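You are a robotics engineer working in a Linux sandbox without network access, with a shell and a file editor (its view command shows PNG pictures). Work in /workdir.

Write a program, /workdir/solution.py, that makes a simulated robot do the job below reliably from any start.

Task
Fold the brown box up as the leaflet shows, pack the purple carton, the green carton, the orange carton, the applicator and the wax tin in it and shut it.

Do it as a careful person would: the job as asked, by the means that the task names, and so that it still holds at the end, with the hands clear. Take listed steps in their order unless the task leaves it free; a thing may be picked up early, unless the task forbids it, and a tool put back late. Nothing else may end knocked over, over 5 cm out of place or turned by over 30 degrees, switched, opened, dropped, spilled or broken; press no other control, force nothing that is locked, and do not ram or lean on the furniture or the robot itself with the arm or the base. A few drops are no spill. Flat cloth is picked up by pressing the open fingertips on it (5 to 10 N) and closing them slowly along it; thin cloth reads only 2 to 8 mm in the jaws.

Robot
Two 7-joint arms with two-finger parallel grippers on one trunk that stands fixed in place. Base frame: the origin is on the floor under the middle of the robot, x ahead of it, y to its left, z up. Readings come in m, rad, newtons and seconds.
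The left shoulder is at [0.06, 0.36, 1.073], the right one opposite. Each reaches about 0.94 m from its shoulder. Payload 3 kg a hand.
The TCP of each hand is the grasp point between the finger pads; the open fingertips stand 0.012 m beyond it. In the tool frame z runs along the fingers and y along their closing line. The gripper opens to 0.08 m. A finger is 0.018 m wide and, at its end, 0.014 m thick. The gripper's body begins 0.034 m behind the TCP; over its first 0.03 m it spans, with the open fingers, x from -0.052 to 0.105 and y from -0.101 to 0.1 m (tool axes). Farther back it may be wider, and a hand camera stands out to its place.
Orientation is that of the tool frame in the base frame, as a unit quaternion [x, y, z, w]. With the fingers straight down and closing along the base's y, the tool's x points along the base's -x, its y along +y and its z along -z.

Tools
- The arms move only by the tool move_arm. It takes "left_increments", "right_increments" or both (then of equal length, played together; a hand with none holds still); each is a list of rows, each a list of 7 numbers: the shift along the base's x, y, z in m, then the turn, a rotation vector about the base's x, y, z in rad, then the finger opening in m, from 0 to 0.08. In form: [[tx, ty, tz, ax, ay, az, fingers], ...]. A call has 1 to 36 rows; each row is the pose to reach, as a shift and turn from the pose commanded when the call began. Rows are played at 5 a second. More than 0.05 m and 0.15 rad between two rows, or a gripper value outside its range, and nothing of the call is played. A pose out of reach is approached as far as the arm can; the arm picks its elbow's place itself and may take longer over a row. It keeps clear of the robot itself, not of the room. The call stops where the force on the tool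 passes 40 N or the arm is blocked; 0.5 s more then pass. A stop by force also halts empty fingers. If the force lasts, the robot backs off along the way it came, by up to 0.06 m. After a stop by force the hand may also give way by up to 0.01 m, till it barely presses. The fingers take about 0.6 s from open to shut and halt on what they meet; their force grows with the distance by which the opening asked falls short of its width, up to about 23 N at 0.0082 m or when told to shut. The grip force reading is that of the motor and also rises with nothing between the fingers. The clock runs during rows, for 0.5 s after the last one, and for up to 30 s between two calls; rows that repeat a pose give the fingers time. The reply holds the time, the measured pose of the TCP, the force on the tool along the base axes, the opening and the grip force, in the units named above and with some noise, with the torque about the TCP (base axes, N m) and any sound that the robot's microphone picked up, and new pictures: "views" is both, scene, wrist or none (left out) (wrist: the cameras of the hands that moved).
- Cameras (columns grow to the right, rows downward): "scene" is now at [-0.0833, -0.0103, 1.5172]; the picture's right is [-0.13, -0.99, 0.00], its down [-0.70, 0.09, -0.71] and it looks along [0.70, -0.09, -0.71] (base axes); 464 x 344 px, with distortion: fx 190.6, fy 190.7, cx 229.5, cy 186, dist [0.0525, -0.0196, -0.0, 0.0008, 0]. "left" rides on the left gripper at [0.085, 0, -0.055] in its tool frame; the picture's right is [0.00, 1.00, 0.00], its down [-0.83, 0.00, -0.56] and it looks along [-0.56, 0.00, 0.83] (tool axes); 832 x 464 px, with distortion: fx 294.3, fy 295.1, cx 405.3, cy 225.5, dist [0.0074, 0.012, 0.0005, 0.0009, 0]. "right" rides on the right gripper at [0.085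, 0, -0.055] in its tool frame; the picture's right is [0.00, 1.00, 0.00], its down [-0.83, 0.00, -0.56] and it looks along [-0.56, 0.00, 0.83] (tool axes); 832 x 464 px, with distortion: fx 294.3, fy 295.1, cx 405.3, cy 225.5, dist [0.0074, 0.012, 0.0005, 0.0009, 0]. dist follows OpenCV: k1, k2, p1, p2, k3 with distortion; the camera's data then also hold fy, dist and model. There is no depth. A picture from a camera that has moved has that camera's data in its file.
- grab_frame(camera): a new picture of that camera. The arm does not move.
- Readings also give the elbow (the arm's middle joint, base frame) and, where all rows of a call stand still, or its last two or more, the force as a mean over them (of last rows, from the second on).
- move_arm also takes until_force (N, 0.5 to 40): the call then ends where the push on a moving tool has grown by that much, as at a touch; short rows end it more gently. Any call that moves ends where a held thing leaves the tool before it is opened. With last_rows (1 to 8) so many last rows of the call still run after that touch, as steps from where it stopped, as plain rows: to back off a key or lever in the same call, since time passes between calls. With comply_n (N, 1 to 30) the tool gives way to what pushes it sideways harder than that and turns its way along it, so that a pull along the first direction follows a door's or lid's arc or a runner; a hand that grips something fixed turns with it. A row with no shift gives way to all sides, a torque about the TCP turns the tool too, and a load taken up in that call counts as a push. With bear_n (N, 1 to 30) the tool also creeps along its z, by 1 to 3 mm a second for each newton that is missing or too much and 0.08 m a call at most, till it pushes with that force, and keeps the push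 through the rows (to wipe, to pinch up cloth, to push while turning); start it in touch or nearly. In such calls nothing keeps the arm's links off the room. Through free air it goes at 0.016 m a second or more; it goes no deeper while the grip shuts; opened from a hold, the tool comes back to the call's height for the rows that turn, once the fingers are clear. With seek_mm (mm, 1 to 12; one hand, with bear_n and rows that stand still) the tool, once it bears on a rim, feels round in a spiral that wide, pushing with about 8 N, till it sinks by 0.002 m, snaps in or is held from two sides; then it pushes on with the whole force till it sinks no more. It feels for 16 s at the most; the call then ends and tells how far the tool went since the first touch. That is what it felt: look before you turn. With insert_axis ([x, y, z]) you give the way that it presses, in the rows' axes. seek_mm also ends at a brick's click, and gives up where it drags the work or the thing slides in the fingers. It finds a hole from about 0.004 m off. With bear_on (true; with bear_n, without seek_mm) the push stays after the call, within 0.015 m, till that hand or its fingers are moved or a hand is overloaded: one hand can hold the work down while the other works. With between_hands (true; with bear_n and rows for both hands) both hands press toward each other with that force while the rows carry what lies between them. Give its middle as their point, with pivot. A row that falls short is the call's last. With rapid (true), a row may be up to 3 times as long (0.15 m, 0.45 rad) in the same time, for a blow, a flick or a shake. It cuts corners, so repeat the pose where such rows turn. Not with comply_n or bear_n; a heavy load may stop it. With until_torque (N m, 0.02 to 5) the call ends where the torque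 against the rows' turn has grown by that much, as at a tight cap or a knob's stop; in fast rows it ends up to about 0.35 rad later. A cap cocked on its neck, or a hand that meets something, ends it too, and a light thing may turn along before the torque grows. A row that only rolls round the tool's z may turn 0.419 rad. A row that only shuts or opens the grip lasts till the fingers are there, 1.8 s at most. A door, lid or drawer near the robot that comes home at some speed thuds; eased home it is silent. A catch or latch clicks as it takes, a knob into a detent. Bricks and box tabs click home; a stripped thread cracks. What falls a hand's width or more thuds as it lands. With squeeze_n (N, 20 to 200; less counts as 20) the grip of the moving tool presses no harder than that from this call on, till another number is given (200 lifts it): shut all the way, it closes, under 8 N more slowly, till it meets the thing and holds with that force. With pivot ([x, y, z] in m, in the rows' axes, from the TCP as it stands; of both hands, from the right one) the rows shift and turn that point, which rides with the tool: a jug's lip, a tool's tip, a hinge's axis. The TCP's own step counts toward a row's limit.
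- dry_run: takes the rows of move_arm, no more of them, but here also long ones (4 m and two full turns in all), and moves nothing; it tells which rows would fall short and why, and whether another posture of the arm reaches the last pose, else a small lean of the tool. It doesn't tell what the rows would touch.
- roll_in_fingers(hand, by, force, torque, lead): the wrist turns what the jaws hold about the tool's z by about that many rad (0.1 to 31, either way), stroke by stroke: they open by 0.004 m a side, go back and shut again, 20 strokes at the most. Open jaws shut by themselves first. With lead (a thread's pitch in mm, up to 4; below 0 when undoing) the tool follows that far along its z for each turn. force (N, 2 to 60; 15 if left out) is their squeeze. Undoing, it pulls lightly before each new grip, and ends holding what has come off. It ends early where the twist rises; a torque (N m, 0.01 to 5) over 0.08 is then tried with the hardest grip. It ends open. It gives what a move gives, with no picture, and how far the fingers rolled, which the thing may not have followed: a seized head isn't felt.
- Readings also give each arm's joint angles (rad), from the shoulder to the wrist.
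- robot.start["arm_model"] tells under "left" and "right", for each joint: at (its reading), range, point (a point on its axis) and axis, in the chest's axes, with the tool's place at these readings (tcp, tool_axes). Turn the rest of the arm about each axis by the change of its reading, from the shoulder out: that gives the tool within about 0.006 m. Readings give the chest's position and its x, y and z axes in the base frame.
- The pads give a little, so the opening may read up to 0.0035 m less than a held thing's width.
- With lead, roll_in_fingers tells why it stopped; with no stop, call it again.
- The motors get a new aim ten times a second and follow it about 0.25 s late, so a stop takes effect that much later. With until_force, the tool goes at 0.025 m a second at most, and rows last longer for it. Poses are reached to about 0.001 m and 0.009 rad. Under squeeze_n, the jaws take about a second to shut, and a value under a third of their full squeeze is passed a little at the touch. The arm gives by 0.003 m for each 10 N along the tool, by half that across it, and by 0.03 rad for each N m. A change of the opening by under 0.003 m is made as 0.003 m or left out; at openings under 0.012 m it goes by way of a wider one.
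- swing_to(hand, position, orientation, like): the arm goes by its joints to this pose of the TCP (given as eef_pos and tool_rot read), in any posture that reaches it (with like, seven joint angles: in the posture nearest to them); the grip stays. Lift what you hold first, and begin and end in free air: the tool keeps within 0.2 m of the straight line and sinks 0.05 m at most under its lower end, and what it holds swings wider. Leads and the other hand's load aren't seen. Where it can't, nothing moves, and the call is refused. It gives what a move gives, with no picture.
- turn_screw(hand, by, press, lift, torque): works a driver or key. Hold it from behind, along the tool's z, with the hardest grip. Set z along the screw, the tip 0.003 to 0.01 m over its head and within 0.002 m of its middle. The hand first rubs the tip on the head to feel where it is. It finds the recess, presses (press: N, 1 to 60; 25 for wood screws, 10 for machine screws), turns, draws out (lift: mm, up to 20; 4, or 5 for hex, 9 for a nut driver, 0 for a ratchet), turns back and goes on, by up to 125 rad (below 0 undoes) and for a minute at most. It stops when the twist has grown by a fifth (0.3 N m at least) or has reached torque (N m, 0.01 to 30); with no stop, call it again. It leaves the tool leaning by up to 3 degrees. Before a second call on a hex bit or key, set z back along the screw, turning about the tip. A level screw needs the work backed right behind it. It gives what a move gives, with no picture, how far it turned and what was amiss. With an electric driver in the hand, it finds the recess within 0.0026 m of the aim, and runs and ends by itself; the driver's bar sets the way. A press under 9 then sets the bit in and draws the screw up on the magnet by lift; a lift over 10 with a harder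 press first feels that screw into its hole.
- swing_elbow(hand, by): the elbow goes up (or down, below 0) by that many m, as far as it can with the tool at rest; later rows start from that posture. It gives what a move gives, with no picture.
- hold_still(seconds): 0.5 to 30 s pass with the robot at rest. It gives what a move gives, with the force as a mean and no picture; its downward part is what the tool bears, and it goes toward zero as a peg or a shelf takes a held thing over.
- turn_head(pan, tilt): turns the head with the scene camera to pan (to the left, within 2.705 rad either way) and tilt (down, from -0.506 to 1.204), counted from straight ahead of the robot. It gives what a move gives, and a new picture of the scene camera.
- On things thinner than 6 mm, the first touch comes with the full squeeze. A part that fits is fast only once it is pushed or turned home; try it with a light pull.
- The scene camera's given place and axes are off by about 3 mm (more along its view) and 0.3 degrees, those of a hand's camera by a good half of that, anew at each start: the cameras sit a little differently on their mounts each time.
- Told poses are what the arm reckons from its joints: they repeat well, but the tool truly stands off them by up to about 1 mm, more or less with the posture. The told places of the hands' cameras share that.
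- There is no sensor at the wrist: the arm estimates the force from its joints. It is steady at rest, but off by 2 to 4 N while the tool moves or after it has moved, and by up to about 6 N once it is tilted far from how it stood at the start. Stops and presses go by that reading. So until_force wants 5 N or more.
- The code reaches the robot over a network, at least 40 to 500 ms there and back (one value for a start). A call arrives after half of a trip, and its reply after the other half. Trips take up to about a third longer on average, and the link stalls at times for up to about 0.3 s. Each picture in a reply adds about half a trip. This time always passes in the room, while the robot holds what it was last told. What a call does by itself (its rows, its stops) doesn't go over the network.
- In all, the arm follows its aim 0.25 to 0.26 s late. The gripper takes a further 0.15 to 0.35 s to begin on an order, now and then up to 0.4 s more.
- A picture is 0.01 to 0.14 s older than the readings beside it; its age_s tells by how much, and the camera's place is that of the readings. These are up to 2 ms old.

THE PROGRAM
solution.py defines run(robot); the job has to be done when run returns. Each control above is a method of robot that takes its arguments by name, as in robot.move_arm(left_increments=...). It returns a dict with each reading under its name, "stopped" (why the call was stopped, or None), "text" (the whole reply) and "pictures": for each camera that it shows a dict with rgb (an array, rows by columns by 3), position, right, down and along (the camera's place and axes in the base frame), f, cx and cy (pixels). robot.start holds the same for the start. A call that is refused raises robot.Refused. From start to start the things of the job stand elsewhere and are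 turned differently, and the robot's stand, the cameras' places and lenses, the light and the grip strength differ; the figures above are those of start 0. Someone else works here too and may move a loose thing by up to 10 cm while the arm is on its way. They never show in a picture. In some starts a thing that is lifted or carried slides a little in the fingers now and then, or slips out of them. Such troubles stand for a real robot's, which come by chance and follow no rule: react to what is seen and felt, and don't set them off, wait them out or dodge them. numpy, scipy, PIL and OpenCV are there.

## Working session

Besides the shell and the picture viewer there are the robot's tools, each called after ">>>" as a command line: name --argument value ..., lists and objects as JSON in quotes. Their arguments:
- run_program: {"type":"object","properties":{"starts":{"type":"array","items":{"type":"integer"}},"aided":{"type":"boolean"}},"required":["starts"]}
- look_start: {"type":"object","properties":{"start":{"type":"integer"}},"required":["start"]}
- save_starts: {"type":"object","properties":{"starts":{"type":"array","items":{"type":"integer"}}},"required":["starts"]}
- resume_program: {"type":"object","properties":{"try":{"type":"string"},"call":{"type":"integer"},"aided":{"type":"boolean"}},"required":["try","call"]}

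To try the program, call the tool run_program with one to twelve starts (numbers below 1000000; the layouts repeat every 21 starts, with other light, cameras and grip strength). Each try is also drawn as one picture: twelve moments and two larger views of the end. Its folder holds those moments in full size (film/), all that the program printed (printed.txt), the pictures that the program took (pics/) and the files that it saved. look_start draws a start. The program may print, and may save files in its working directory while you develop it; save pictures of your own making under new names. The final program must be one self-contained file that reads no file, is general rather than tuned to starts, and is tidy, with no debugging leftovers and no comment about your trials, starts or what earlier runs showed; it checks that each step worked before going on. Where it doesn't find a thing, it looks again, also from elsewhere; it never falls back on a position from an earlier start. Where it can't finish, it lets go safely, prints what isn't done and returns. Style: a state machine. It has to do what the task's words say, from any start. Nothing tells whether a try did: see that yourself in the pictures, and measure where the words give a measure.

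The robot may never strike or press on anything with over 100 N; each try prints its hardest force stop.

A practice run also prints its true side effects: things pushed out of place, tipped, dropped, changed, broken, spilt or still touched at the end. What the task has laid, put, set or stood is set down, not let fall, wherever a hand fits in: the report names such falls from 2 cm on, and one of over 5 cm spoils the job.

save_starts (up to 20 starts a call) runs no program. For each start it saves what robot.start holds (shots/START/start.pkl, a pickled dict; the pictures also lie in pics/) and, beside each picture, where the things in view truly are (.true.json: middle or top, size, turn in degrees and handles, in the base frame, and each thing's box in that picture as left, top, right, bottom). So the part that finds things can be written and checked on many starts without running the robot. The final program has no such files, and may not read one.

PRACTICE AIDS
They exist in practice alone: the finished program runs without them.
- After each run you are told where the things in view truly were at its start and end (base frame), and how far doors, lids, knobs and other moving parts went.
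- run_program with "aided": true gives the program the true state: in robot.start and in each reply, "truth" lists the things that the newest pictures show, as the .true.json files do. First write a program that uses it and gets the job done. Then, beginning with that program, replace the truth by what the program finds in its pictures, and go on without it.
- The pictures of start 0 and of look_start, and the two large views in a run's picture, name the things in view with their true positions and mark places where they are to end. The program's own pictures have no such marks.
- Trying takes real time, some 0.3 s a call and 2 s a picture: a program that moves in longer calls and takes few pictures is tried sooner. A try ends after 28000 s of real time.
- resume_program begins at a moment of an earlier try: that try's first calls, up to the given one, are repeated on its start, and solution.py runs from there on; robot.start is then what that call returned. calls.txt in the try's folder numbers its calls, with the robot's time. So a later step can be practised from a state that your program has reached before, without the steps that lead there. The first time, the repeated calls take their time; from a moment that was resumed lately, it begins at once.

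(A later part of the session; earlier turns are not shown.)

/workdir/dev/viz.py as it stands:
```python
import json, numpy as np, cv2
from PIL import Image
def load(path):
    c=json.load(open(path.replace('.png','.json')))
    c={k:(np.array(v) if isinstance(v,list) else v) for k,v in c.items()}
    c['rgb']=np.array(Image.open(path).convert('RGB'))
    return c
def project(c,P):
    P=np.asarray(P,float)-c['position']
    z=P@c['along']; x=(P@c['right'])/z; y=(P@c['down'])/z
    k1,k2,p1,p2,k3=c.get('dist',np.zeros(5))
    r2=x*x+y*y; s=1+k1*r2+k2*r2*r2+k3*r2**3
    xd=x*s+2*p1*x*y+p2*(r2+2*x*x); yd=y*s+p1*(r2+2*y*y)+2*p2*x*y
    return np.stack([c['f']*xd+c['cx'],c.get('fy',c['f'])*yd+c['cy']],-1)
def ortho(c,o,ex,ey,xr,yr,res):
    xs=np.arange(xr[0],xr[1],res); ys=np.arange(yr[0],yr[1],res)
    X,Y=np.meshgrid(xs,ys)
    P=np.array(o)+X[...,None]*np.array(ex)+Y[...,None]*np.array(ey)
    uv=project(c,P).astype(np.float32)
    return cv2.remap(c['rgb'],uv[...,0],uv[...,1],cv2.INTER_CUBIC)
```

View /workdir/tmp/a.png

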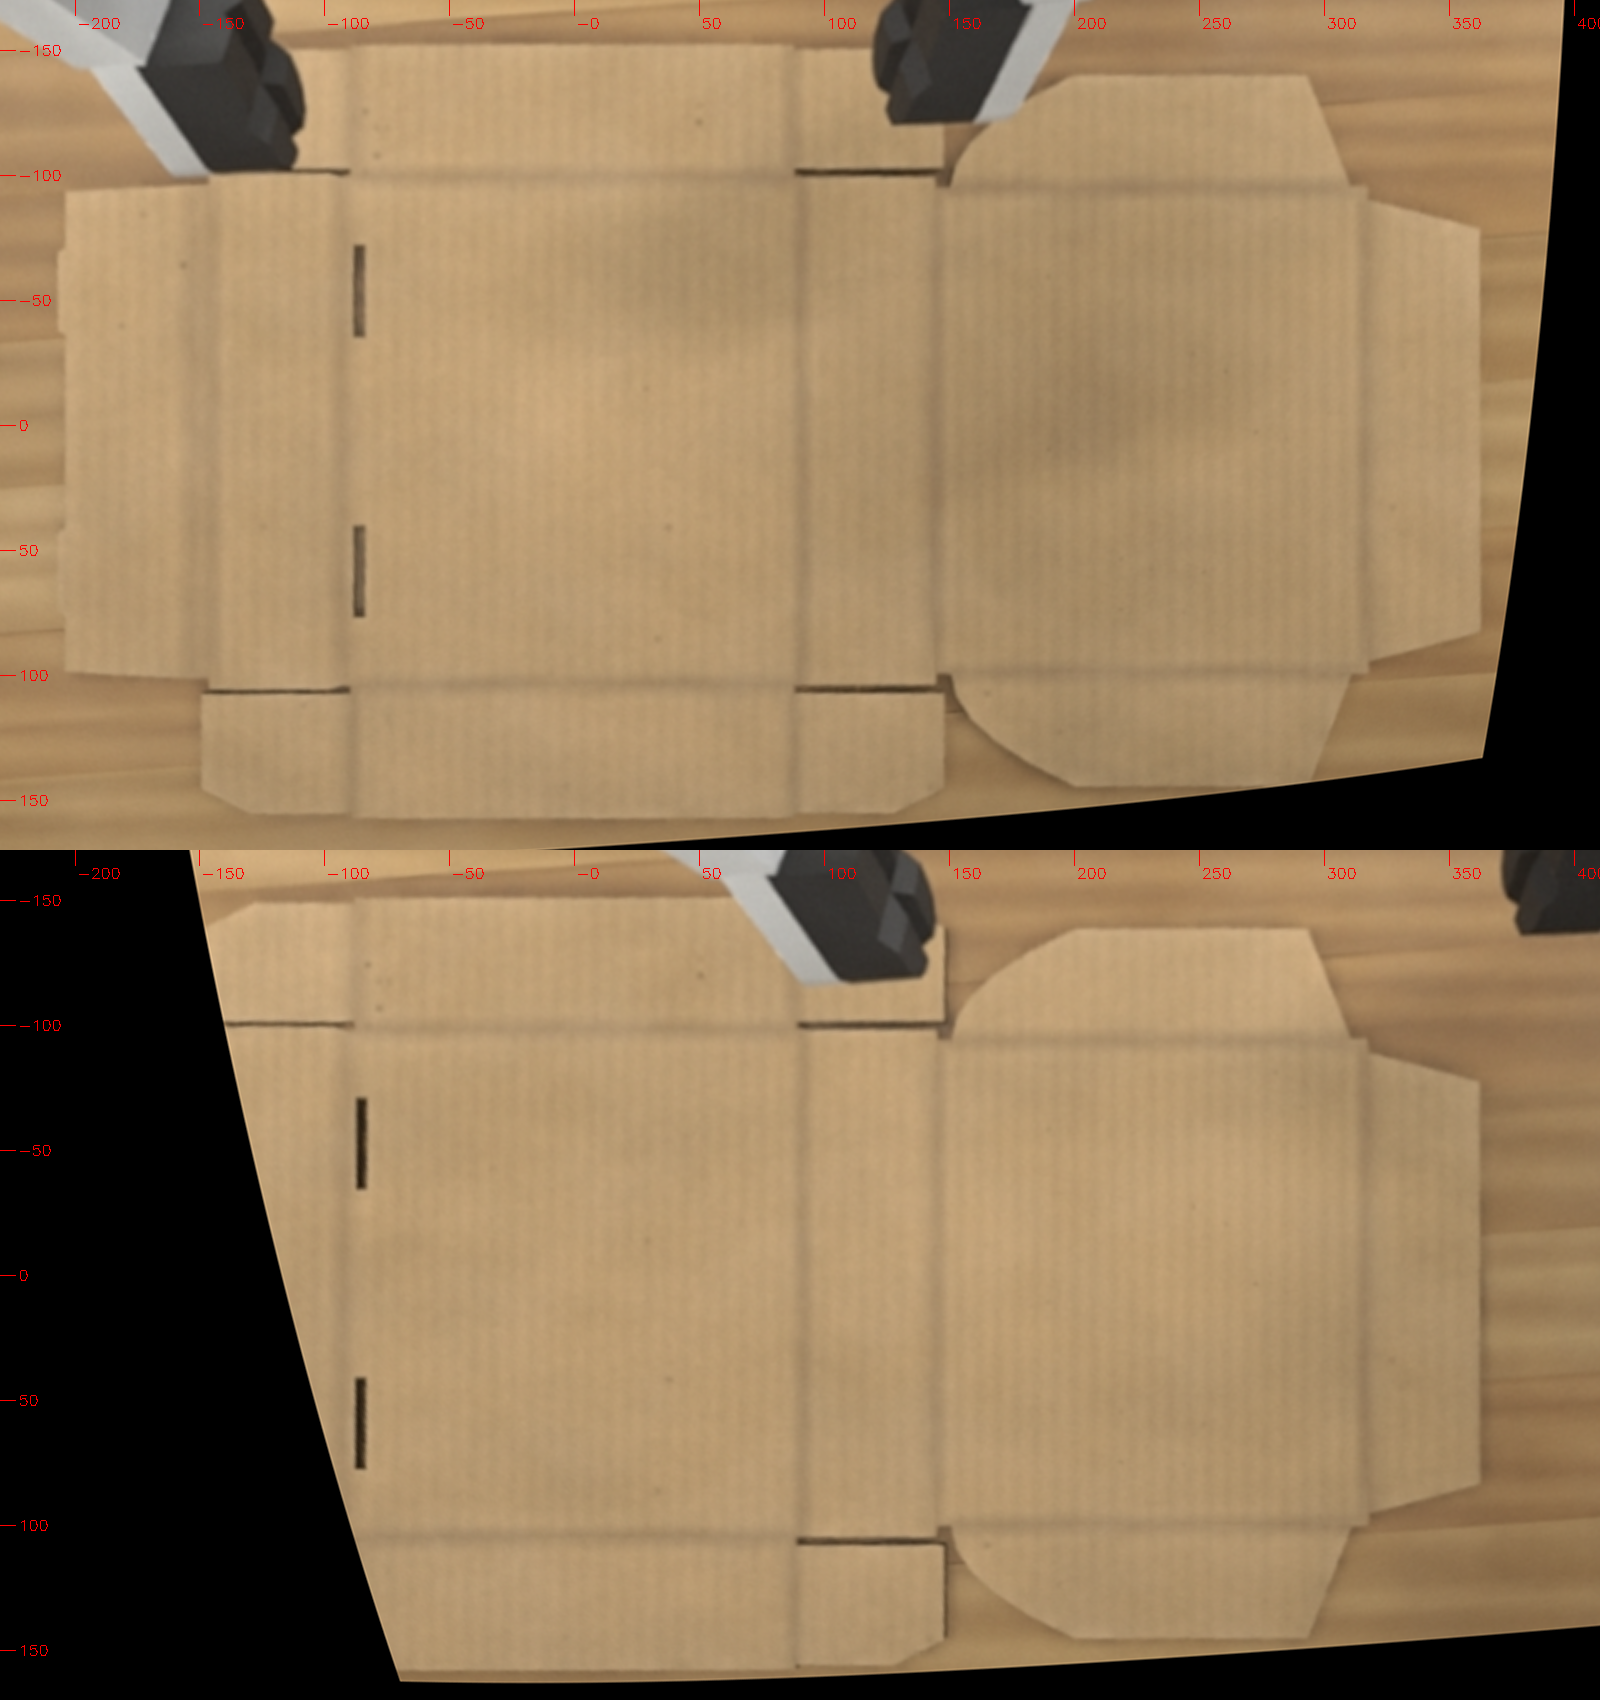

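```bash
cd /workdir
python3 -c "import mujoco" ; python3 -c "import matplotlib; print('mpl')"; which gcc g++ cc; pip list 2>/dev/null | head -30
python3 - <<'E'
import sys; sys.path.insert(0,'dev')
from viz import *
import pickle
W=[]
for s in range(20):
    d=pickle.load(open(f'shots/{s}/start.pkl','rb'))
    c=d['pictures']['right']; l=d['pictures']['left']
    res=0.004
    a=ortho(c,[0,0,0.74],[0,-1,0],[-1,0,0],(-0.45,1.0),(-1.15,-0.4),res)
    b=ortho(l,[0,0,0.74],[0,-1,0],[-1,0,0],(-0.45,1.0),(-1.15,-0.4),res)
    k=int(0.5/res)
    a[:,:k]=b[:,:k]
    for x in (0.5,0.6,0.7,0.8,0.9):
        cv2.line(a,(0,int((1.15-x)/res)),(12,int((1.15-x)/res)),(255,0,0),1)
    cv2.line(a,(int(0.45/res),0),(int(0.45/res),400),(255,0,0),1)
    cv2.putText(a,str(s),(5,15),0,0.5,(255,255,0),1)
    # table edge
    hsv=cv2.cvtColor(a,cv2.COLOR_RGB2HSV)
    m=(hsv[...,1]>50)&(hsv[...,0]<30)&(hsv[...,2]>110)
    e=[1.15-res*np.max(np.nonzero(m[:,j])[0]) for j in range(int(0.35/res),int(0.45/res)) if m[:,j].any()]
    print(s,'edge x',np.round(np.median(e),3))
    W.append(a)
Image.fromarray(np.vstack([np.hstack(W[i*4:i*4+4]) for i in range(5)])).save('tmp/a.png')
E
```

```text
0 edge x 0.522
1 edge x 0.522
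2 edge x 0.522
3 edge x 0.574
4 edge x 0.57
5 edge x 0.542
6 edge x 0.514
7 edge x 0.57
8 edge x 0.51
9 edge x 0.514
10 edge x 0.534
11 edge x 0.514
12 edge x 0.522
13 edge x 0.522
14 edge x 0.514
15 edge x 0.522
16 edge x 0.522
17 edge x 0.522
18 edge x 0.518
19 edge x 0.518Traceback (most recent call last):
  File "<string>", line 1, in <module>
    import matplotlib; print('mpl')
    ^^^^^^^^^^^^^^^^^
ModuleNotFoundError: No module named 'matplotlib'
which: no gcc in (/usr/local/sbin:/usr/local/bin:/usr/sbin:/usr/bin:/sbin:/bin)
which: no g++ in (/usr/local/sbin:/usr/local/bin:/usr/sbin:/usr/bin:/sbin:/bin)
which: no cc in (/usr/local/sbin:/usr/local/bin:/usr/sbin:/usr/bin:/sbin:/bin)
```

View /workdir/tmp/a.png

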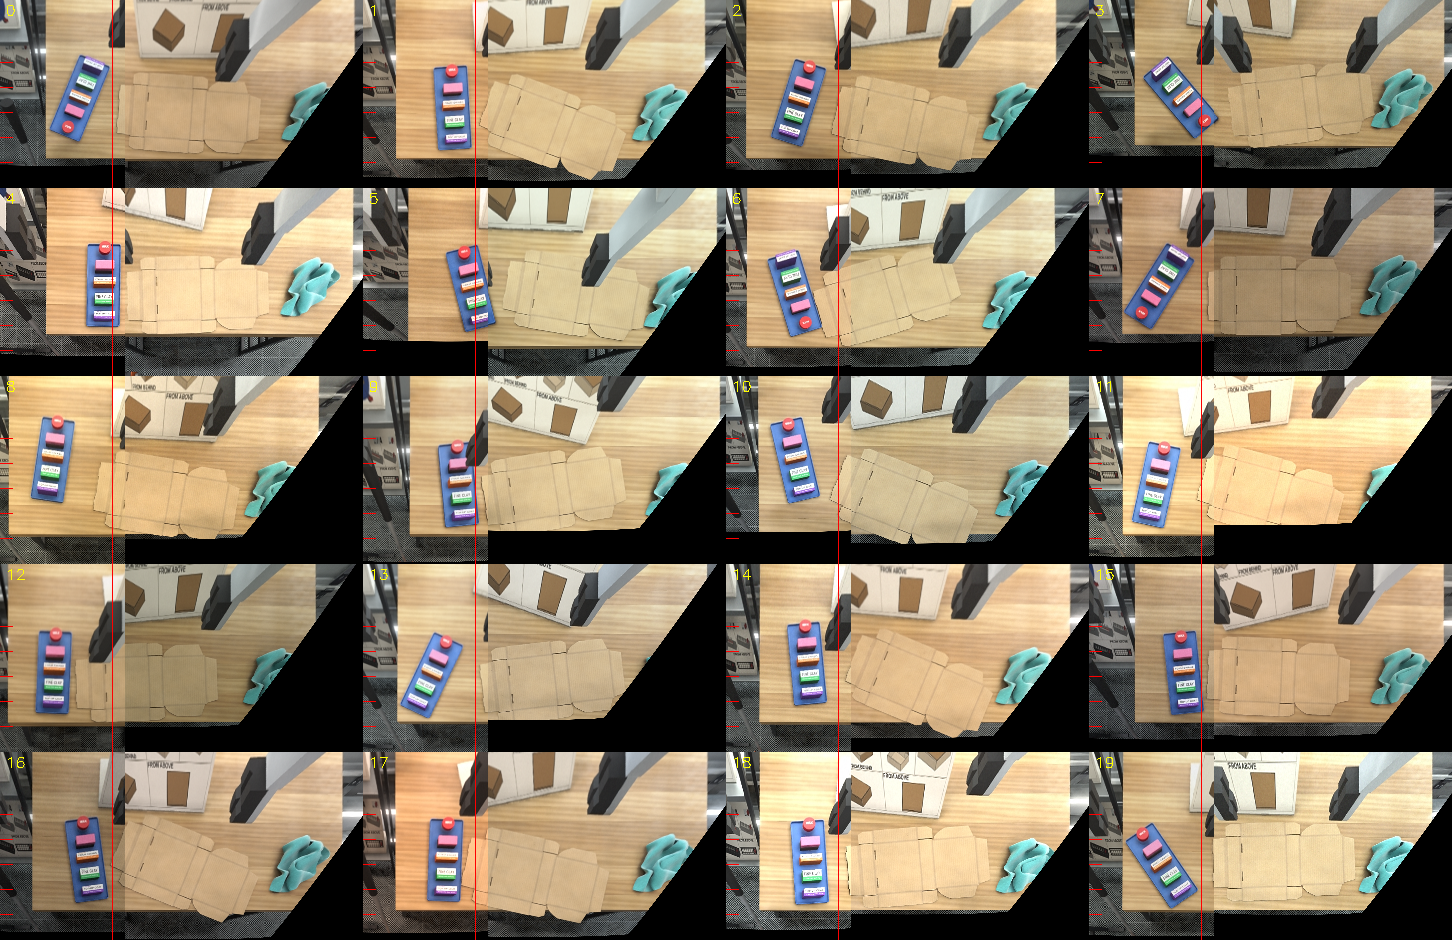

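```bash
cd /workdir; python3 -c "import mujoco; print(mujoco.__version__)"; python3 - <<'E'
import importlib.metadata as m
print(sorted((d.metadata['Name'],d.version) for d in m.distributions()))
E
```

```text
3.10.0
[('PyOpenGL', '3.1.10'), ('absl-py', '2.2.2'), ('etils', '1.12.0'), ('fsspec', '2024.12.0'), ('glfw', '2.10.0'), ('importlib_resources', '6.4.4'), ('mujoco', '3.10.0'), ('numpy', '2.3.5'), ('opencv-python-headless', '4.12.0.88'), ('pillow', '12.3.0'), ('scipy', '1.16.1'), ('typing_extensions', '4.15.0'), ('zipp', '3.21.0')]
```

```bash
cd /workdir; cat > dev/base0.py <<'E'
import json, math, pickle
import numpy as np
from scipy.spatial.transform import Rotation as Rot, Slerp
np.set_printoptions(precision=4, suppress=True, linewidth=160)
HANDS = ('left', 'right')
TIP = 0.012
def unit(v):
    v = np.asarray(v, float); return v / np.linalg.norm(v)
def R_down(yaw=0.0):
    return Rot.from_euler('z', yaw) * Rot.from_quat([0, 1, 0, 0])
def R_axes(z, x=None, y=None):
    z = unit(z)
    if x is not None:
        y = unit(np.cross(z, x)); x = np.cross(y, z)
    else:
        x = unit(np.cross(y, z)); y = np.cross(z, x)
    return Rot.from_matrix(np.column_stack([x, y, z]))

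class Arms:
    def __init__(self, robot):
        self.r = robot
        self.last = robot.start
        self.pose = {}
        self.open = {h: float(np.clip(robot.start[h + '_opening'], 0, 0.08)) for h in HANDS}
        for h in HANDS: self.sync(h)
    def meas(self, h):
        return np.array(self.last[h + '_eef_pos']), Rot.from_quat(self.last[h + '_tool_rot'])
    def tip(self, h):
        p, R = self.meas(h); return p + R.apply([0, 0, TIP])
    def force(self, h):
        return np.array(self.last[h + '_force'])
    def sync(self, h):
        self.pose[h] = self.meas(h)
    def dense(self, h, way, step, turn=0.13):
        """way: list of (tip point, R, opening or None)"""
        p0, R0 = self.pose[h]; g = self.open[h]
        t0 = p0 + R0.apply([0, 0, TIP])
        out = []
        for w in way:
            t, R = np.array(w[0], float), w[1]
            if len(w) > 2 and w[2] is not None: g = w[2]
            rv = (R * R0.inv()).as_rotvec()
            n = max(1, int(math.ceil(max(np.linalg.norm(t - t0) / step, np.linalg.norm(rv) / turn) - 1e-6)))
            for i in range(1, n + 1):
                Ri = Rot.from_rotvec(rv * i / n) * R0
                out.append((t0 + (t - t0) * i / n - Ri.apply([0, 0, TIP]), Ri, g))
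            t0, R0 = t, R
        return out
    def play(self, ways, step=0.04, views='none', **kw):
        D = {h: self.dense(h, w, step) for h, w in ways.items()}
        n = max(len(d) for d in D.values())
        for h in D: D[h] += [D[h][-1]] * (n - len(D[h]))
        for k in range(0, n, 36):
            args = {}
            for h, d in D.items():
                p0, R0 = self.pose[h]
                args[h + '_increments'] = [[float(v) for v in (*(p - p0), *(R * R0.inv()).as_rotvec(), g)] for p, R, g in d[k:k + 36]]
            rep = self.last = self.r.move_arm(**args, views=views if k + 36 >= n else 'none', **kw)
            for h, d in D.items():
                p, R, g = d[min(k + 36, n) - 1]
                self.pose[h] = (p, R); self.open[h] = g
                if rep['stopped'] or 'bear_n' in kw: self.sync(h)
            if rep['stopped']:
                print('  STOP', rep['stopped']); break
        for h in D:
            p, R = self.meas(h)
            e = np.linalg.norm(p - D[h][-1][0]); a = (R * D[h][-1][1].inv()).magnitude()
            if e > 0.004 or a > 0.03: print('  short', h, round(e, 4), round(a, 3))
        return rep
    def go(self, h, tip, R, g=None, **kw):
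        return self.play({h: [(tip, R, g)]}, **kw)
    def shift(self, h, d, g=None, **kw):
        p, R = self.pose[h]
        return self.go(h, p + R.apply([0, 0, TIP]) + np.array(d), R, g, **kw)
    def show(self, h, tag=''):
        print(tag, h, 'tip', self.tip(h), 'F', self.force(h).round(1), 'g', self.last[h + '_opening'], 't', self.last['time_s'])

class Frame:
    def __init__(self, c, yaw):
        self.o = np.array([c[0], c[1], 0.74]); self.R = Rot.from_euler('z', yaw); self.yaw = yaw
    def p(self, x, y, z): return self.o + self.R.apply([x / 1000, y / 1000, z / 1000])
    def v(self, x, y, z): return self.R.apply([x, y, z])
    def inv(self, p): return (self.R.inv().apply(np.array(p) - self.o) * 1000).round(1)

SHORT = {'right side': 'RS', 'left side': 'LS', 'right front ear': 'RFE', 'right back ear': 'RBE', 'left front ear': 'LFE', 'left back ear': 'LBE', 'front wall': 'FW', 'wall top': 'WT', 'inner wall': 'IW', 'back wall': 'BW', 'lid': 'LID', 'lid flap': 'FL', 'right lid wing': 'RW', 'left lid wing': 'LW'}
def truth(rep, tag=''):
    T = {t['name']: t for t in rep.get('truth', [])}
    s = ' '.join(f"{SHORT[n[10:]]}={t['now']:.0f}" for n, t in sorted(T.items()) if n[10:] in SHORT)
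    b = T.get('brown box')
    print(tag, s, (b['centre'], b['yaw'], b['tilt']) if b else None)
    return T
def frame_of(T):
    b = T['brown box']; return Frame(b['centre'], math.radians(b['yaw']))
E
cat dev/base0.py > solution.py; cat >> solution.py <<'E'
def run(robot):
    A = Arms(robot)
    B = frame_of(truth(robot.start))
    # look at the right hand with the left camera
    RL = R_axes([0, -1, 0.0], x=[0, 0, 1])
    RL = Rot.from_euler('x', -0.6) * RL
    A.play({'left': [([0.55, 0.10, 1.0], RL)], 'right': [([0.55, -0.12, 0.93], R_down())]})
    robot.grab_frame(camera='left')
    A.go('right', [0.55, -0.12, 0.93], R_down(1.57), 0.0)
    robot.grab_frame(camera='left')
    A.go('right', [0.55, -0.12, 0.93], R_down(1.57), 0.08)
    robot.grab_frame(camera='left')
    A.go('right', [0.55, -0.2, 0.93], R_down(0), 0.0)
    RL = R_axes(B.v(-0.3, 0.5, -1), x=B.v(0, -1, 0))
    A.go('left', B.p(0, -120, 150), RL, 0.0)
    A.go('left', B.p(0, -120, 20), RL, 0.0)
    rep = A.go('left', B.p(0, -120, -5), RL, until_force=6)
    print(rep['text'])
    A.show('left')
    A.shift('left', [0, 0, -0.002]); A.show('left')
    RR = B.R * Rot.from_euler('z', math.pi) * R_down()
    A.go('right', B.p(175, 40, 60), RR, 0.0)
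    A.go('right', B.p(175, 40, 15), RR, 0.0); A.show('right')
    A.go('right', B.p(175, 40, -5), RR, until_force=5); A.show('right')
    z0 = B.inv(A.tip('right'))[2]
    A.go('right', B.p(175, 40, z0 + 0.7), RR); A.show('right')
    for x in (168, 165, 163, 161):
        A.go('right', B.p(x, 40, z0 + 0.7), RR); A.show('right', B.inv(A.tip('right')))
    for a in (5, 10, 20, 30):
        r = 161 - 9 - 101.5
        rep = A.go('right', B.p(101.5 + 9 + r * math.cos(math.radians(a)), 40, z0 + 0.7 + r * math.sin(math.radians(a)) * 0.9), RR, step=0.003, views='both'); A.show('right', B.inv(A.tip('right')))
        truth(rep, a)
E
```

```text
(no output)
```

>>> run_program --starts '[0]' --aided true

```text
start 0: the program ran to its end; ended at 37 s after 23 calls; force stops 1, the hardest at 50 N; side effects: none; picture: runs/004_start0/film.png
truly, at the start (base frame, m): brown box middle [0.702, -0.223, 0.741], turned 176.0 degrees; purple carton middle [0.873, 0.088, 0.757], turned 68.0 degrees; brown box inside top [0.702, -0.224, 0.743], turned 176.0 degrees; green carton middle [0.813, 0.113, 0.753], turned 68.0 degrees; orange carton middle [0.753, 0.137, 0.754], turned 68.0 degrees; applicator middle [0.699, 0.16, 0.755], turned 68.0 degrees; wax tin middle [0.639, 0.184, 0.754], turned 68.0 degrees; brown box right side middle [0.574, -0.214, 0.741], turned to 0.0 degrees (shut 90.0, open 0.0); brown box right front ear middle [0.583, -0.096, 0.741], turned to -0.0 degrees (shut 90.0, open 0.0); brown box right back ear middle [0.566, -0.331, 0.741], turned to 0.0 degrees (shut 90.0, open 0.0); brown box front wall middle [0.711, -0.105, 0.741], turned to -0.0 degrees (shut 90.0, open 0.0); brown box back wall middle [0.694, -0.341, 0.741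], turned to -0.0 degrees (shut 90.0, open 0.0); blue goods tray middle [0.757, 0.136, 0.744], turned 68.0 degrees; brown box wall top middle [0.713, -0.075, 0.741], turned to -0.0 degrees (shut 90.0, open 0.0); brown box right lid wing middle [0.568, -0.448, 0.741], turned to 0.0 degrees (shut 90.0, open 0.0); brown box inner wall middle [0.715, -0.046, 0.741], turned to -0.0 degrees (shut 90.0, open 0.0)
truly, at the end (base frame, m): brown box middle [0.705, -0.223, 0.742], turned 176.0 degrees; purple carton middle [0.873, 0.088, 0.757], turned 68.0 degrees; brown box inside top [0.704, -0.225, 0.743], turned 176.0 degrees; green carton middle [0.813, 0.113, 0.753], turned 68.0 degrees; orange carton middle [0.753, 0.137, 0.754], turned 68.0 degrees; brown box right side middle [0.577, -0.214, 0.742], turned to -0.0 degrees (shut 90.0, open 0.0); brown box right back ear middle [0.568, -0.331, 0.742], turned to 0.0 degrees (shut 90.0, open 0.0); brown box inner wall middle [0.717, -0.046, 0.742], turned to -0.0 degrees (shut 90.0, open 0.0); brown box right front ear middle [0.585, -0.097, 0.742], turned to 0.0 degrees (shut 90.0, open 0.0); brown box wall top middle [0.715, -0.075, 0.742], turned to -0.0 degrees (shut 90.0, open 0.0); brown box front wall middle [0.713, -0.105, 0.742], turned to 0.0 degrees (shut 90.0, open 0.0); brown box back wall middle [0.696, -0.341, 0.742], turned to -0.0 degrees (shut 90.0, open 0.0); brown box right lid wing middle [0.57, -0.449, 0.742], turned to 0.0 degrees (shut 90.0, open 0.0); blue goods tray middle [0.757, 0.136, 0.744], turned 68.0 degrees; brown box lid middle [0.688, -0.454, 0.742], turned to 0.0 degrees (shut 90.0, open 0.0); brown box left front ear middle [0.841, -0.115, 0.742], turned to 0.0 degrees (shut 90.0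, open 0.0)
truly, parts that move: brown box right side turns from 90 (shut) to 0 (open) degrees: 0 at the start, 0 to 0 on the way, -0 at the end; brown box right front ear turns from 90 (shut) to 0 (open) degrees: -0 at the start, -0 to -0 on the way, 0 at the end; brown box right back ear turns from 90 (shut) to 0 (open) degrees: 0 at the start, 0 to 0 on the way, 0 at the end; brown box front wall turns from 90 (shut) to 0 (open) degrees: -0 at the start, -0 to -0 on the way, 0 at the end; brown box back wall turns from 90 (shut) to 0 (open) degrees: -0 at the start, -0 to -0 on the way, -0 at the end; brown box wall top turns from 90 (shut) to 0 (open) degrees: -0 at the start, -0 to -0 on the way, -0 at the end; brown box right lid wing turns from 90 (shut) to 0 (open) degrees: 0 at the start, 0 to 0 on the way, 0 at the end; brown box inner wall turns from 90 (shut) to 0 (open) degrees: -0 at the start, -0 to -0 on the way, -0 at the end
torque: [-0.02, 0.05, 0.04]
left_opening: 0.0
left_gripper_force: 0.1
left_joint angles: [-0.375, 0.998, 0.86, 2.049, 2.744, 0.867, 0.806]
left_elbow: [0.3568, 0.41, 1.1988]
right_eef_pos: [0.5497, -0.2, 0.9418]
right_tool_rot: [0.0, 1.0, -0.001, -0.002]
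right_force: [-0.1, -1.1, 0.4]
right_ft_torque: [0.12, 0.11, -0.04]
right_opening: 0.0
right_gripper_force: 17.8
right_joint angles: [0.164, 0.091, 0.154, 2.321, -0.023, 0.735, 0.332]
right_elbow: [0.1659, -0.33, 1.3801]
left joints allow a turn about the tool's z of: [4.887, -1.92]
chest position: [-0.0002, -0.0001, 1.0731]
chest axes: [[1.0, 0.0, 0.0001], [0.0, 1.0, 0.0], [-0.0001, 0.0, 1.0]]
head pan, tilt: [-0.127, 0.784]
stops so far: 1, the hardest at 50 N
stopped in row 1 (left hand): the force on the tool changed by as much as was asked; the commanded pose now lies on the row's line, as far along as the tool got
 left tip [ 0.636  -0.0081  0.8322] F [0.3 1.1 0.2] g 0.0 t 20.4
 left tip [ 0.6356 -0.0091  0.8323] F [0.  1.9 5.6] g 0.0 t 21.4
 right tip [ 0.5239 -0.2507  0.7549] F [-0.4 -1.2  1.4] g 0.0 t 24.3
  STOP stopped in row 1 (right hand): the force on the tool changed by as much as was asked; the commanded pose now lies on the row's line, as far along as the tool got
  short right 0.0054 0.005
 right tip [ 0.524  -0.2509  0.7404] F [-2.2  0.   5. ] g 0.0 t 26.1
 right tip [ 0.5251 -0.2508  0.7403] F [-0.6  1.7  3.4] g 0.0 t 27.0
[168.2  40.    1. ] right tip [ 0.5315 -0.2511  0.741 ] F [-2.   1.9  2.2] g 0.0 t 28.0
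[164.6  40.    0.7] right tip [ 0.5351 -0.2514  0.7407] F [-1.6 -0.3  2.2] g 0.0 t 29.0
[163.1  39.5   0.9] right tip [ 0.5366 -0.251   0.7409] F [-1.3  0.5  2.4] g 0.0 t 29.9
[160.8  39.9   1. ] right tip [ 0.5388 -0.2515  0.741 ] F [-1.2  0.4  2.8] g 0.0 t 30.9
[160.9  39.5   4.8] right tip [ 0.5388 -0.2511  0.7448] F [-1.5 -0.9  1.7] g 0.0 t 32.1
5 BW=-0 FW=0 IW=-0 LFE=0 LID=0 RBE=0 RFE=0 RW=0 RS=-0 WT=-0 ([0.705, -0.223, 0.742], 176.0, 0)
[159.8  39.9   8.4] right tip [ 0.5398 -0.2516  0.7484] F [-0.4  0.   1.2] g 0.0 t 33.5
10 BW=-0 FW=0 IW=-0 LFE=0 LID=0 RBE=0 RFE=0 RW=0 RS=-0 WT=-0 ([0.705, -0.223, 0.742], 176.0, 0)
[157.7  39.8  16.9] right tip [ 0.5419 -0.2517  0.7569] F [0.2 0.  1.1] g 0.0 t 35.2
20 BW=-0 FW=0 IW=-0 LFE=0 LID=0 RBE=0 RFE=0 RW=0 RS=-0 WT=-0 ([0.705, -0.223, 0.742], 176.0, 0)
[154.3  39.2  23.7] right tip [ 0.5454 -0.2513  0.7637] F [-1.4  0.   1. ] g 0.0 t 36.8
30 BW=-0 FW=0 IW=-0 LFE=0 LID=0 RBE=0 RFE=0 RW=0 RS=-0 WT=-0 ([0.705, -0.223, 0.742], 176.0, 0)
```

```bash
cd /workdir; head -20 runs/004_start0/printed.txt; ls runs/004_start0/pics/*.png; cat > dev/m.py <<'E'
#!/usr/bin/env python3
"""montage: m.py run idx_cam ... (rot 180 for wrist)"""
import sys, glob
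from PIL import Image, ImageDraw
run=glob.glob(f'/workdir/runs/{sys.argv[1]}_*')[0]
args=sys.argv[2:]
sc=1.0; cols=2
fs=[]
for a in args:
    if a.startswith('s='): sc=float(a[2:])
    elif a.startswith('c='): cols=int(a[2:])
    else: fs+=sorted(glob.glob(f'{run}/pics/{a}*.png'))
W,H=int(832*sc),int(464*sc)
M=Image.new('RGB',(W*min(cols,len(fs)),H*((len(fs)+cols-1)//cols)))
for i,f in enumerate(fs):
    m=Image.open(f).convert('RGB')
    if 'scene' in f:
        w,h=m.size; m=m.crop((w*0.2,h*0.25,w*0.85,h*0.25+w*0.65*464/832))
    else: m=m.rotate(180)
    m=m.resize((W,H),Image.LANCZOS); ImageDraw.Draw(m).text((4,4),f.split('/')[-1],fill=(255,0,0))
    M.paste(m,((i%cols)*W,(i//cols)*H))
M.save('/workdir/tmp/a.png')
E
chmod +x dev/m.py; dev/m.py 004 '00[1-3]_left'
```

```text
 BW=-0 FW=-0 IW=-0 RBE=0 RFE=-0 RW=0 RS=0 WT=-0 ([0.702, -0.223, 0.741], 176.0, 0)
  short left 0.1358 1.344
  STOP stopped in row 4 (left hand): the force on the tool passed its limit at 50 N (the readings are from after the stop); the commanded pose is now the measured one
  short left 0.1436 1.355
  STOP stopped in row 1 (left hand): the force on the tool changed by as much as was asked; the commanded pose now lies on the row's line, as far along as the tool got
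  short left 0.1544 1.329
time_s: 20.4
left_eef_pos: [0.6269, -0.0004, 0.8337]
left_tool_rot: [0.714, 0.233, 0.347, 0.562]
left_force: [0.3, 1.1, 0.2]
left_ft_torque: [-0.02, 0.05, 0.04]
left_opening: 0.0
left_gripper_force: 0.1
left_joint angles: [-0.375, 0.998, 0.86, 2.049, 2.744, 0.867, 0.806]
left_elbow: [0.3568, 0.41, 1.1988]
right_eef_pos: [0.5497, -0.2, 0.9418]
right_tool_rot: [0.0, 1.0, -0.001, -0.002]
right_force: [-0.1, -1.1, 0.4]
right_ft_torque: [0.12, 0.11, -0.04]
right_opening: 0.0
runs/004_start0/pics/000_left.png
runs/004_start0/pics/000_right.png
runs/004_start0/pics/000_scene.png
runs/004_start0/pics/002_left.png
runs/004_start0/pics/005_left.png
runs/004_start0/pics/007_left.png
runs/004_start0/pics/025_right.png
runs/004_start0/pics/025_scene.png
runs/004_start0/pics/026_right.png
runs/004_start0/pics/026_scene.png
runs/004_start0/pics/027_right.png
runs/004_start0/pics/027_scene.png
runs/004_start0/pics/028_right.png
runs/004_start0/pics/028_scene.png
```

View /workdir/tmp/a.png

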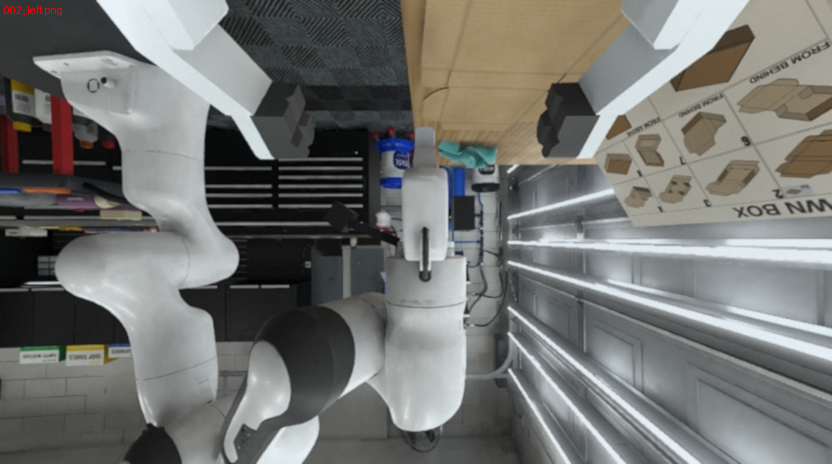

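```bash
cd /workdir; python3 - <<'E'
import sys; sys.path.insert(0,'dev')
from viz import *
out=[]
for k in ('002','005','007'):
    c=load(f'runs/004_start0/pics/{k}_left.png')
    res=0.0005
    im=ortho(c,[0.55,-0.12,0.93],[1,0,0],[0,0,-1],(-0.14,0.14),(-0.33,0.03),res)
    for v in np.arange(-0.12,0.13,0.02):
        x=int((v+0.14)/res); cv2.line(im,(x,700),(x,720),(255,0,0),1); cv2.putText(im,f'{v*1000:.0f}',(x-10,695),0,0.35,(255,0,0),1)
    for v in np.arange(0,0.33,0.02):
        x=int((0.33-v)/res); cv2.line(im,(0,x),(15,x),(255,0,0),1); cv2.putText(im,f'{v*1000:.0f}',(18,x+5),0,0.4,(255,0,0),1)
    out.append(im)
Image.fromarray(np.hstack(out)).save('tmp/a.png')
E
```

```text
(no output)
```

View /workdir/tmp/a.png

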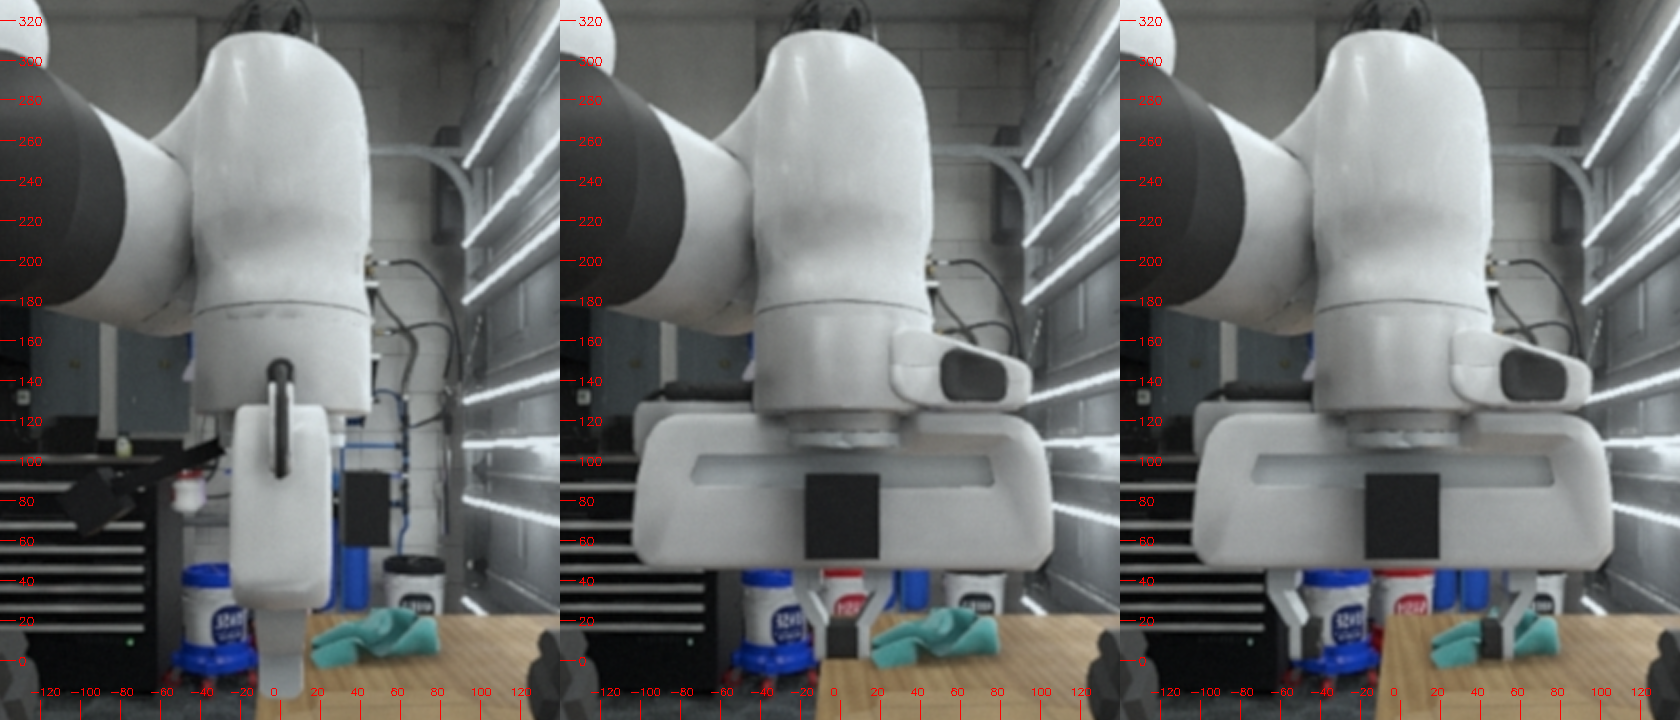

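```bash
cd /workdir
cat > dev/kin.py <<'E'
import pickle, numpy as np
from scipy.spatial.transform import Rotation as Rot
D=pickle.load(open('/workdir/shots/0/start.pkl','rb'))
M=D['arm_model']; CH=np.array([0,0,1.0731])
def rod(a,t):
    K=np.array([[0,-a[2],a[1]],[a[2],0,-a[0]],[-a[1],a[0],0]]); return np.eye(3)+np.sin(t)*K+(1-np.cos(t))*K@K
class Kin:
    def __init__(s,h):
        m=M[h]; s.q0=np.array(m['at']); s.lim=np.array(m['range']); s.P=np.array(m['point'])+CH
        s.A=np.array(m['axis']); s.A/=np.linalg.norm(s.A,axis=1)[:,None]
        s.tcp=np.array(m['tcp'])+CH; s.R0=Rot.from_matrix(np.array(m['tool_axes']).T).as_matrix()
    def fk(s,q):
        R=np.eye(3); t=np.zeros(3); P=[];A=[]
        for i in range(7):
            P.append(R@s.P[i]+t); A.append(R@s.A[i])
            Ri=rod(s.A[i],q[i]-s.q0[i]); t=R@(s.P[i]-Ri@s.P[i])+t; R=R@Ri
        return R@s.tcp+t,R@s.R0,np.array(P),np.array(A)
    def ik(s,p,R,q=None,it=60):
        q=s.q0.copy() if q is None else q.copy(); Rm=R.as_matrix()
        for k in range(it):
            pp,RR,P,A=s.fk(q)
            e=np.r_[p-pp,0.3*Rot.from_matrix(Rm@RR.T).as_rotvec()]
            if np.linalg.norm(e)<2e-4: break
            J=np.vstack([np.cross(A,pp-P).T,0.3*A.T])
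            dq=J.T@np.linalg.solve(J@J.T+4e-4*np.eye(6),e)
            q=np.clip(q+dq*min(1,0.3/np.abs(dq).max()),s.lim[:,0],s.lim[:,1])
        return q,np.linalg.norm(e)
K={h:Kin(h) for h in ('left','right')}
E
python3 - <<'E'
import sys; sys.path.insert(0,'dev')
from kin import *; from base0 import *
k=K['left']
for tilt in (0,15,30,45,60):
    az=np.radians(-45); d=np.array([np.cos(az),np.sin(az),0])
    z=d*np.sin(np.radians(tilt))+np.array([0,0,-np.cos(np.radians(tilt))])
    R=R_axes(z,x=-d); best=0; q=None
    for r in np.arange(0.6,1.0,0.005):
        tip=np.array([0.06,0.36,0.743])+d*r
        q,e=k.ik(tip-z*0.012,R,q)
        if e<1e-3: best=r; qb=q
    print(tilt,round(best,3),qb.round(2))
E
cat dev/base0.py > solution.py; cat >> solution.py <<'E'
def run(robot):
    A = Arms(robot)
    B = frame_of(truth(robot.start))
    RL = R_axes(B.v(0, 0.5, -1), x=B.v(0, -1, 0))
    RR = R_axes(B.v(0, 0, -1), x=B.v(1, 0, 0))
    A.play({'left': [(B.p(0, -120, 150), RL, 0), (B.p(0, -120, 15), RL, 0)], 'right': [(B.p(175, 60, 150), RR, 0)]})
    rep = A.go('left', B.p(0, -120, -5), RL, until_force=6)
    A.show('left')
    A.shift('left', [0, 0, -0.003]); A.show('left')
    A.go('right', B.p(175, 60, 15), RR, 0.0); A.show('right')
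    A.go('right', B.p(175, 60, -5), RR, until_force=5); A.show('right')
    z0 = B.inv(A.tip('right'))[2]
    A.go('right', B.p(175, 60, z0 + 0.7), RR); A.show('right')
    for x in (168, 165, 163, 161):
        A.go('right', B.p(x, 60, z0 + 0.7), RR); A.show('right', B.inv(A.tip('right')))
    A.show('left')
    for a in (5, 10, 20, 30):
        r = 161 - 9 - 101.5
        rep = A.go('right', B.p(101.5 + 9 + r * math.cos(math.radians(a)), 60, z0 + 0.7 + r * math.sin(math.radians(a)) * 0.9), RR, step=0.003, views='wrist'); A.show('right', B.inv(A.tip('right')))
        truth(rep, a)
    print('.' * 3000)
E
```

```text
0 0.795 [ 0.7   1.37  0.22  0.67 -0.24  1.12  0.06]
15 0.845 [ 0.71  1.44  0.19  0.61 -0.23  0.84  0.06]
30 0.88 [ 0.75  1.52  0.09  0.58 -0.12  0.53  0.04]
45 0.895 [ 0.79  1.59  0.    0.58 -0.    0.19  0.  ]
60 0.885 [ 0.79  1.63 -0.    0.67 -0.   -0.21  0.  ]
```

>>> run_program --starts '[8]' --aided true

```text
start 8: the program ran to its end; ended at 21 s after 14 calls; force stops 0; side effects: care box front is still touched; picture: runs/005_start8/film.png
truly, at the start (base frame, m): brown box middle [0.679, -0.132, 0.741], turned 171.0 degrees; purple carton middle [0.687, 0.262, 0.757], turned -98.0 degrees; brown box inside top [0.679, -0.134, 0.743], turned 171.0 degrees; green carton middle [0.751, 0.253, 0.753], turned -98.0 degrees; orange carton middle [0.814, 0.243, 0.754], turned -98.0 degrees; applicator middle [0.873, 0.235, 0.755], turned -98.0 degrees; wax tin middle [0.937, 0.225, 0.754], turned -98.0 degrees; brown box right side middle [0.553, -0.112, 0.741], turned to 0.0 degrees (shut 90.0, open 0.0); brown box right back ear middle [0.535, -0.228, 0.741], turned to 0.0 degrees (shut 90.0, open 0.0); brown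 box back wall middle [0.661, -0.249, 0.741], turned to -0.0 degrees (shut 90.0, open 0.0); brown box right front ear middle [0.571, 0.004, 0.741], turned to -0.0 degrees (shut 90.0, open 0.0); brown box front wall middle [0.698, -0.015, 0.741], turned to -0.0 degrees (shut 90.0, open 0.0); brown box right lid wing middle [0.526, -0.346, 0.741], turned to 0.0 degrees (shut 90.0, open 0.0); brown box wall top middle [0.702, 0.014, 0.741], turned to -0.0 degrees (shut 90.0, open 0.0); brown box lid middle [0.643, -0.361, 0.741], turned to 0.0 degrees (shut 90.0, open 0.0); brown box left side middle [0.806, -0.152, 0.741], turned to 0.0 degrees (shut 90.0, open 0.0)
truly, at the end (base frame, m): brown box middle [0.682, -0.133, 0.742], turned 171.0 degrees; purple carton middle [0.687, 0.262, 0.757], turned -98.0 degrees; brown box inside top [0.681, -0.134, 0.743], turned 171.0 degrees; green carton middle [0.751, 0.253, 0.753], turned -98.0 degrees; orange carton middle [0.814, 0.243, 0.754], turned -98.0 degrees; applicator middle [0.873, 0.235, 0.755], turned -98.0 degrees; wax tin middle [0.937, 0.225, 0.754], turned -98.0 degrees; brown box front wall middle [0.699, -0.016, 0.741], turned to -0.0 degrees (shut 90.0, open 0.0); brown box wall top middle [0.704, 0.014, 0.741], turned to 0.3 degrees (shut 90.0, open 0.0); brown box inner wall middle [0.708, 0.043, 0.742], turned to -0.0 degrees (shut 90.0, open 0.0); brown box right back ear middle [0.537, -0.23, 0.742], turned to 0.0 degrees (shut 90.0, open 0.0); brown box right side middle [0.555, -0.113, 0.742], turned to 0.5 degrees (shut 90.0, open 0.0); brown box right front ear middle [0.573, 0.003, 0.742], turned to 0.0 degrees (shut 90.0, open 0.0); brown box left front ear middle [0.826, -0.036, 0.742],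 turned to 0.0 degrees (shut 90.0, open 0.0); brown box back wall middle [0.664, -0.25, 0.742], turned to -0.0 degrees (shut 90.0, open 0.0); brown box left side middle [0.808, -0.152, 0.742], turned to 0.0 degrees (shut 90.0, open 0.0)
truly, parts that move: brown box right side turns from 90 (shut) to 0 (open) degrees: 0 at the start, 0 to 0.5 on the way, 0.5 at the end; brown box right back ear turns from 90 (shut) to 0 (open) degrees: 0 at the start, 0 to 0 on the way, 0 at the end; brown box back wall turns from 90 (shut) to 0 (open) degrees: -0 at the start, -0 to -0 on the way, -0 at the end; brown box right front ear turns from 90 (shut) to 0 (open) degrees: -0 at the start, -0 to -0 on the way, 0 at the end; brown box front wall turns from 90 (shut) to 0 (open) degrees: -0 at the start, -0 to -0 on the way, -0 at the end; brown box right lid wing turns from 90 (shut) to 0 (open) degrees: 0 at the start, 0 to 0 on the way, 0 at the end; brown box wall top turns from 90 (shut) to 0 (open) degrees: -0 at the start, -0 to 0.3 on the way, 0.3 at the end; brown box lid turns from 90 (shut) to 0 (open) degrees: 0 at the start, 0 to 0 on the way, 0 at the end
....................................................................................................................................................................................................................................................................................................................................................................................................................................................................................................................................................................................................................................................................................................................................................................................................................................................................................................................................................................................................................................................................................................................................................................................................................................................................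...............................................................................................................................................................................................................................................................................................................................................................................................................................................................................................................................................................................................................................................................................................................................................................................................................................................................................................................................................................................................................................................................................................................................................................................................................................................................................................................................
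```

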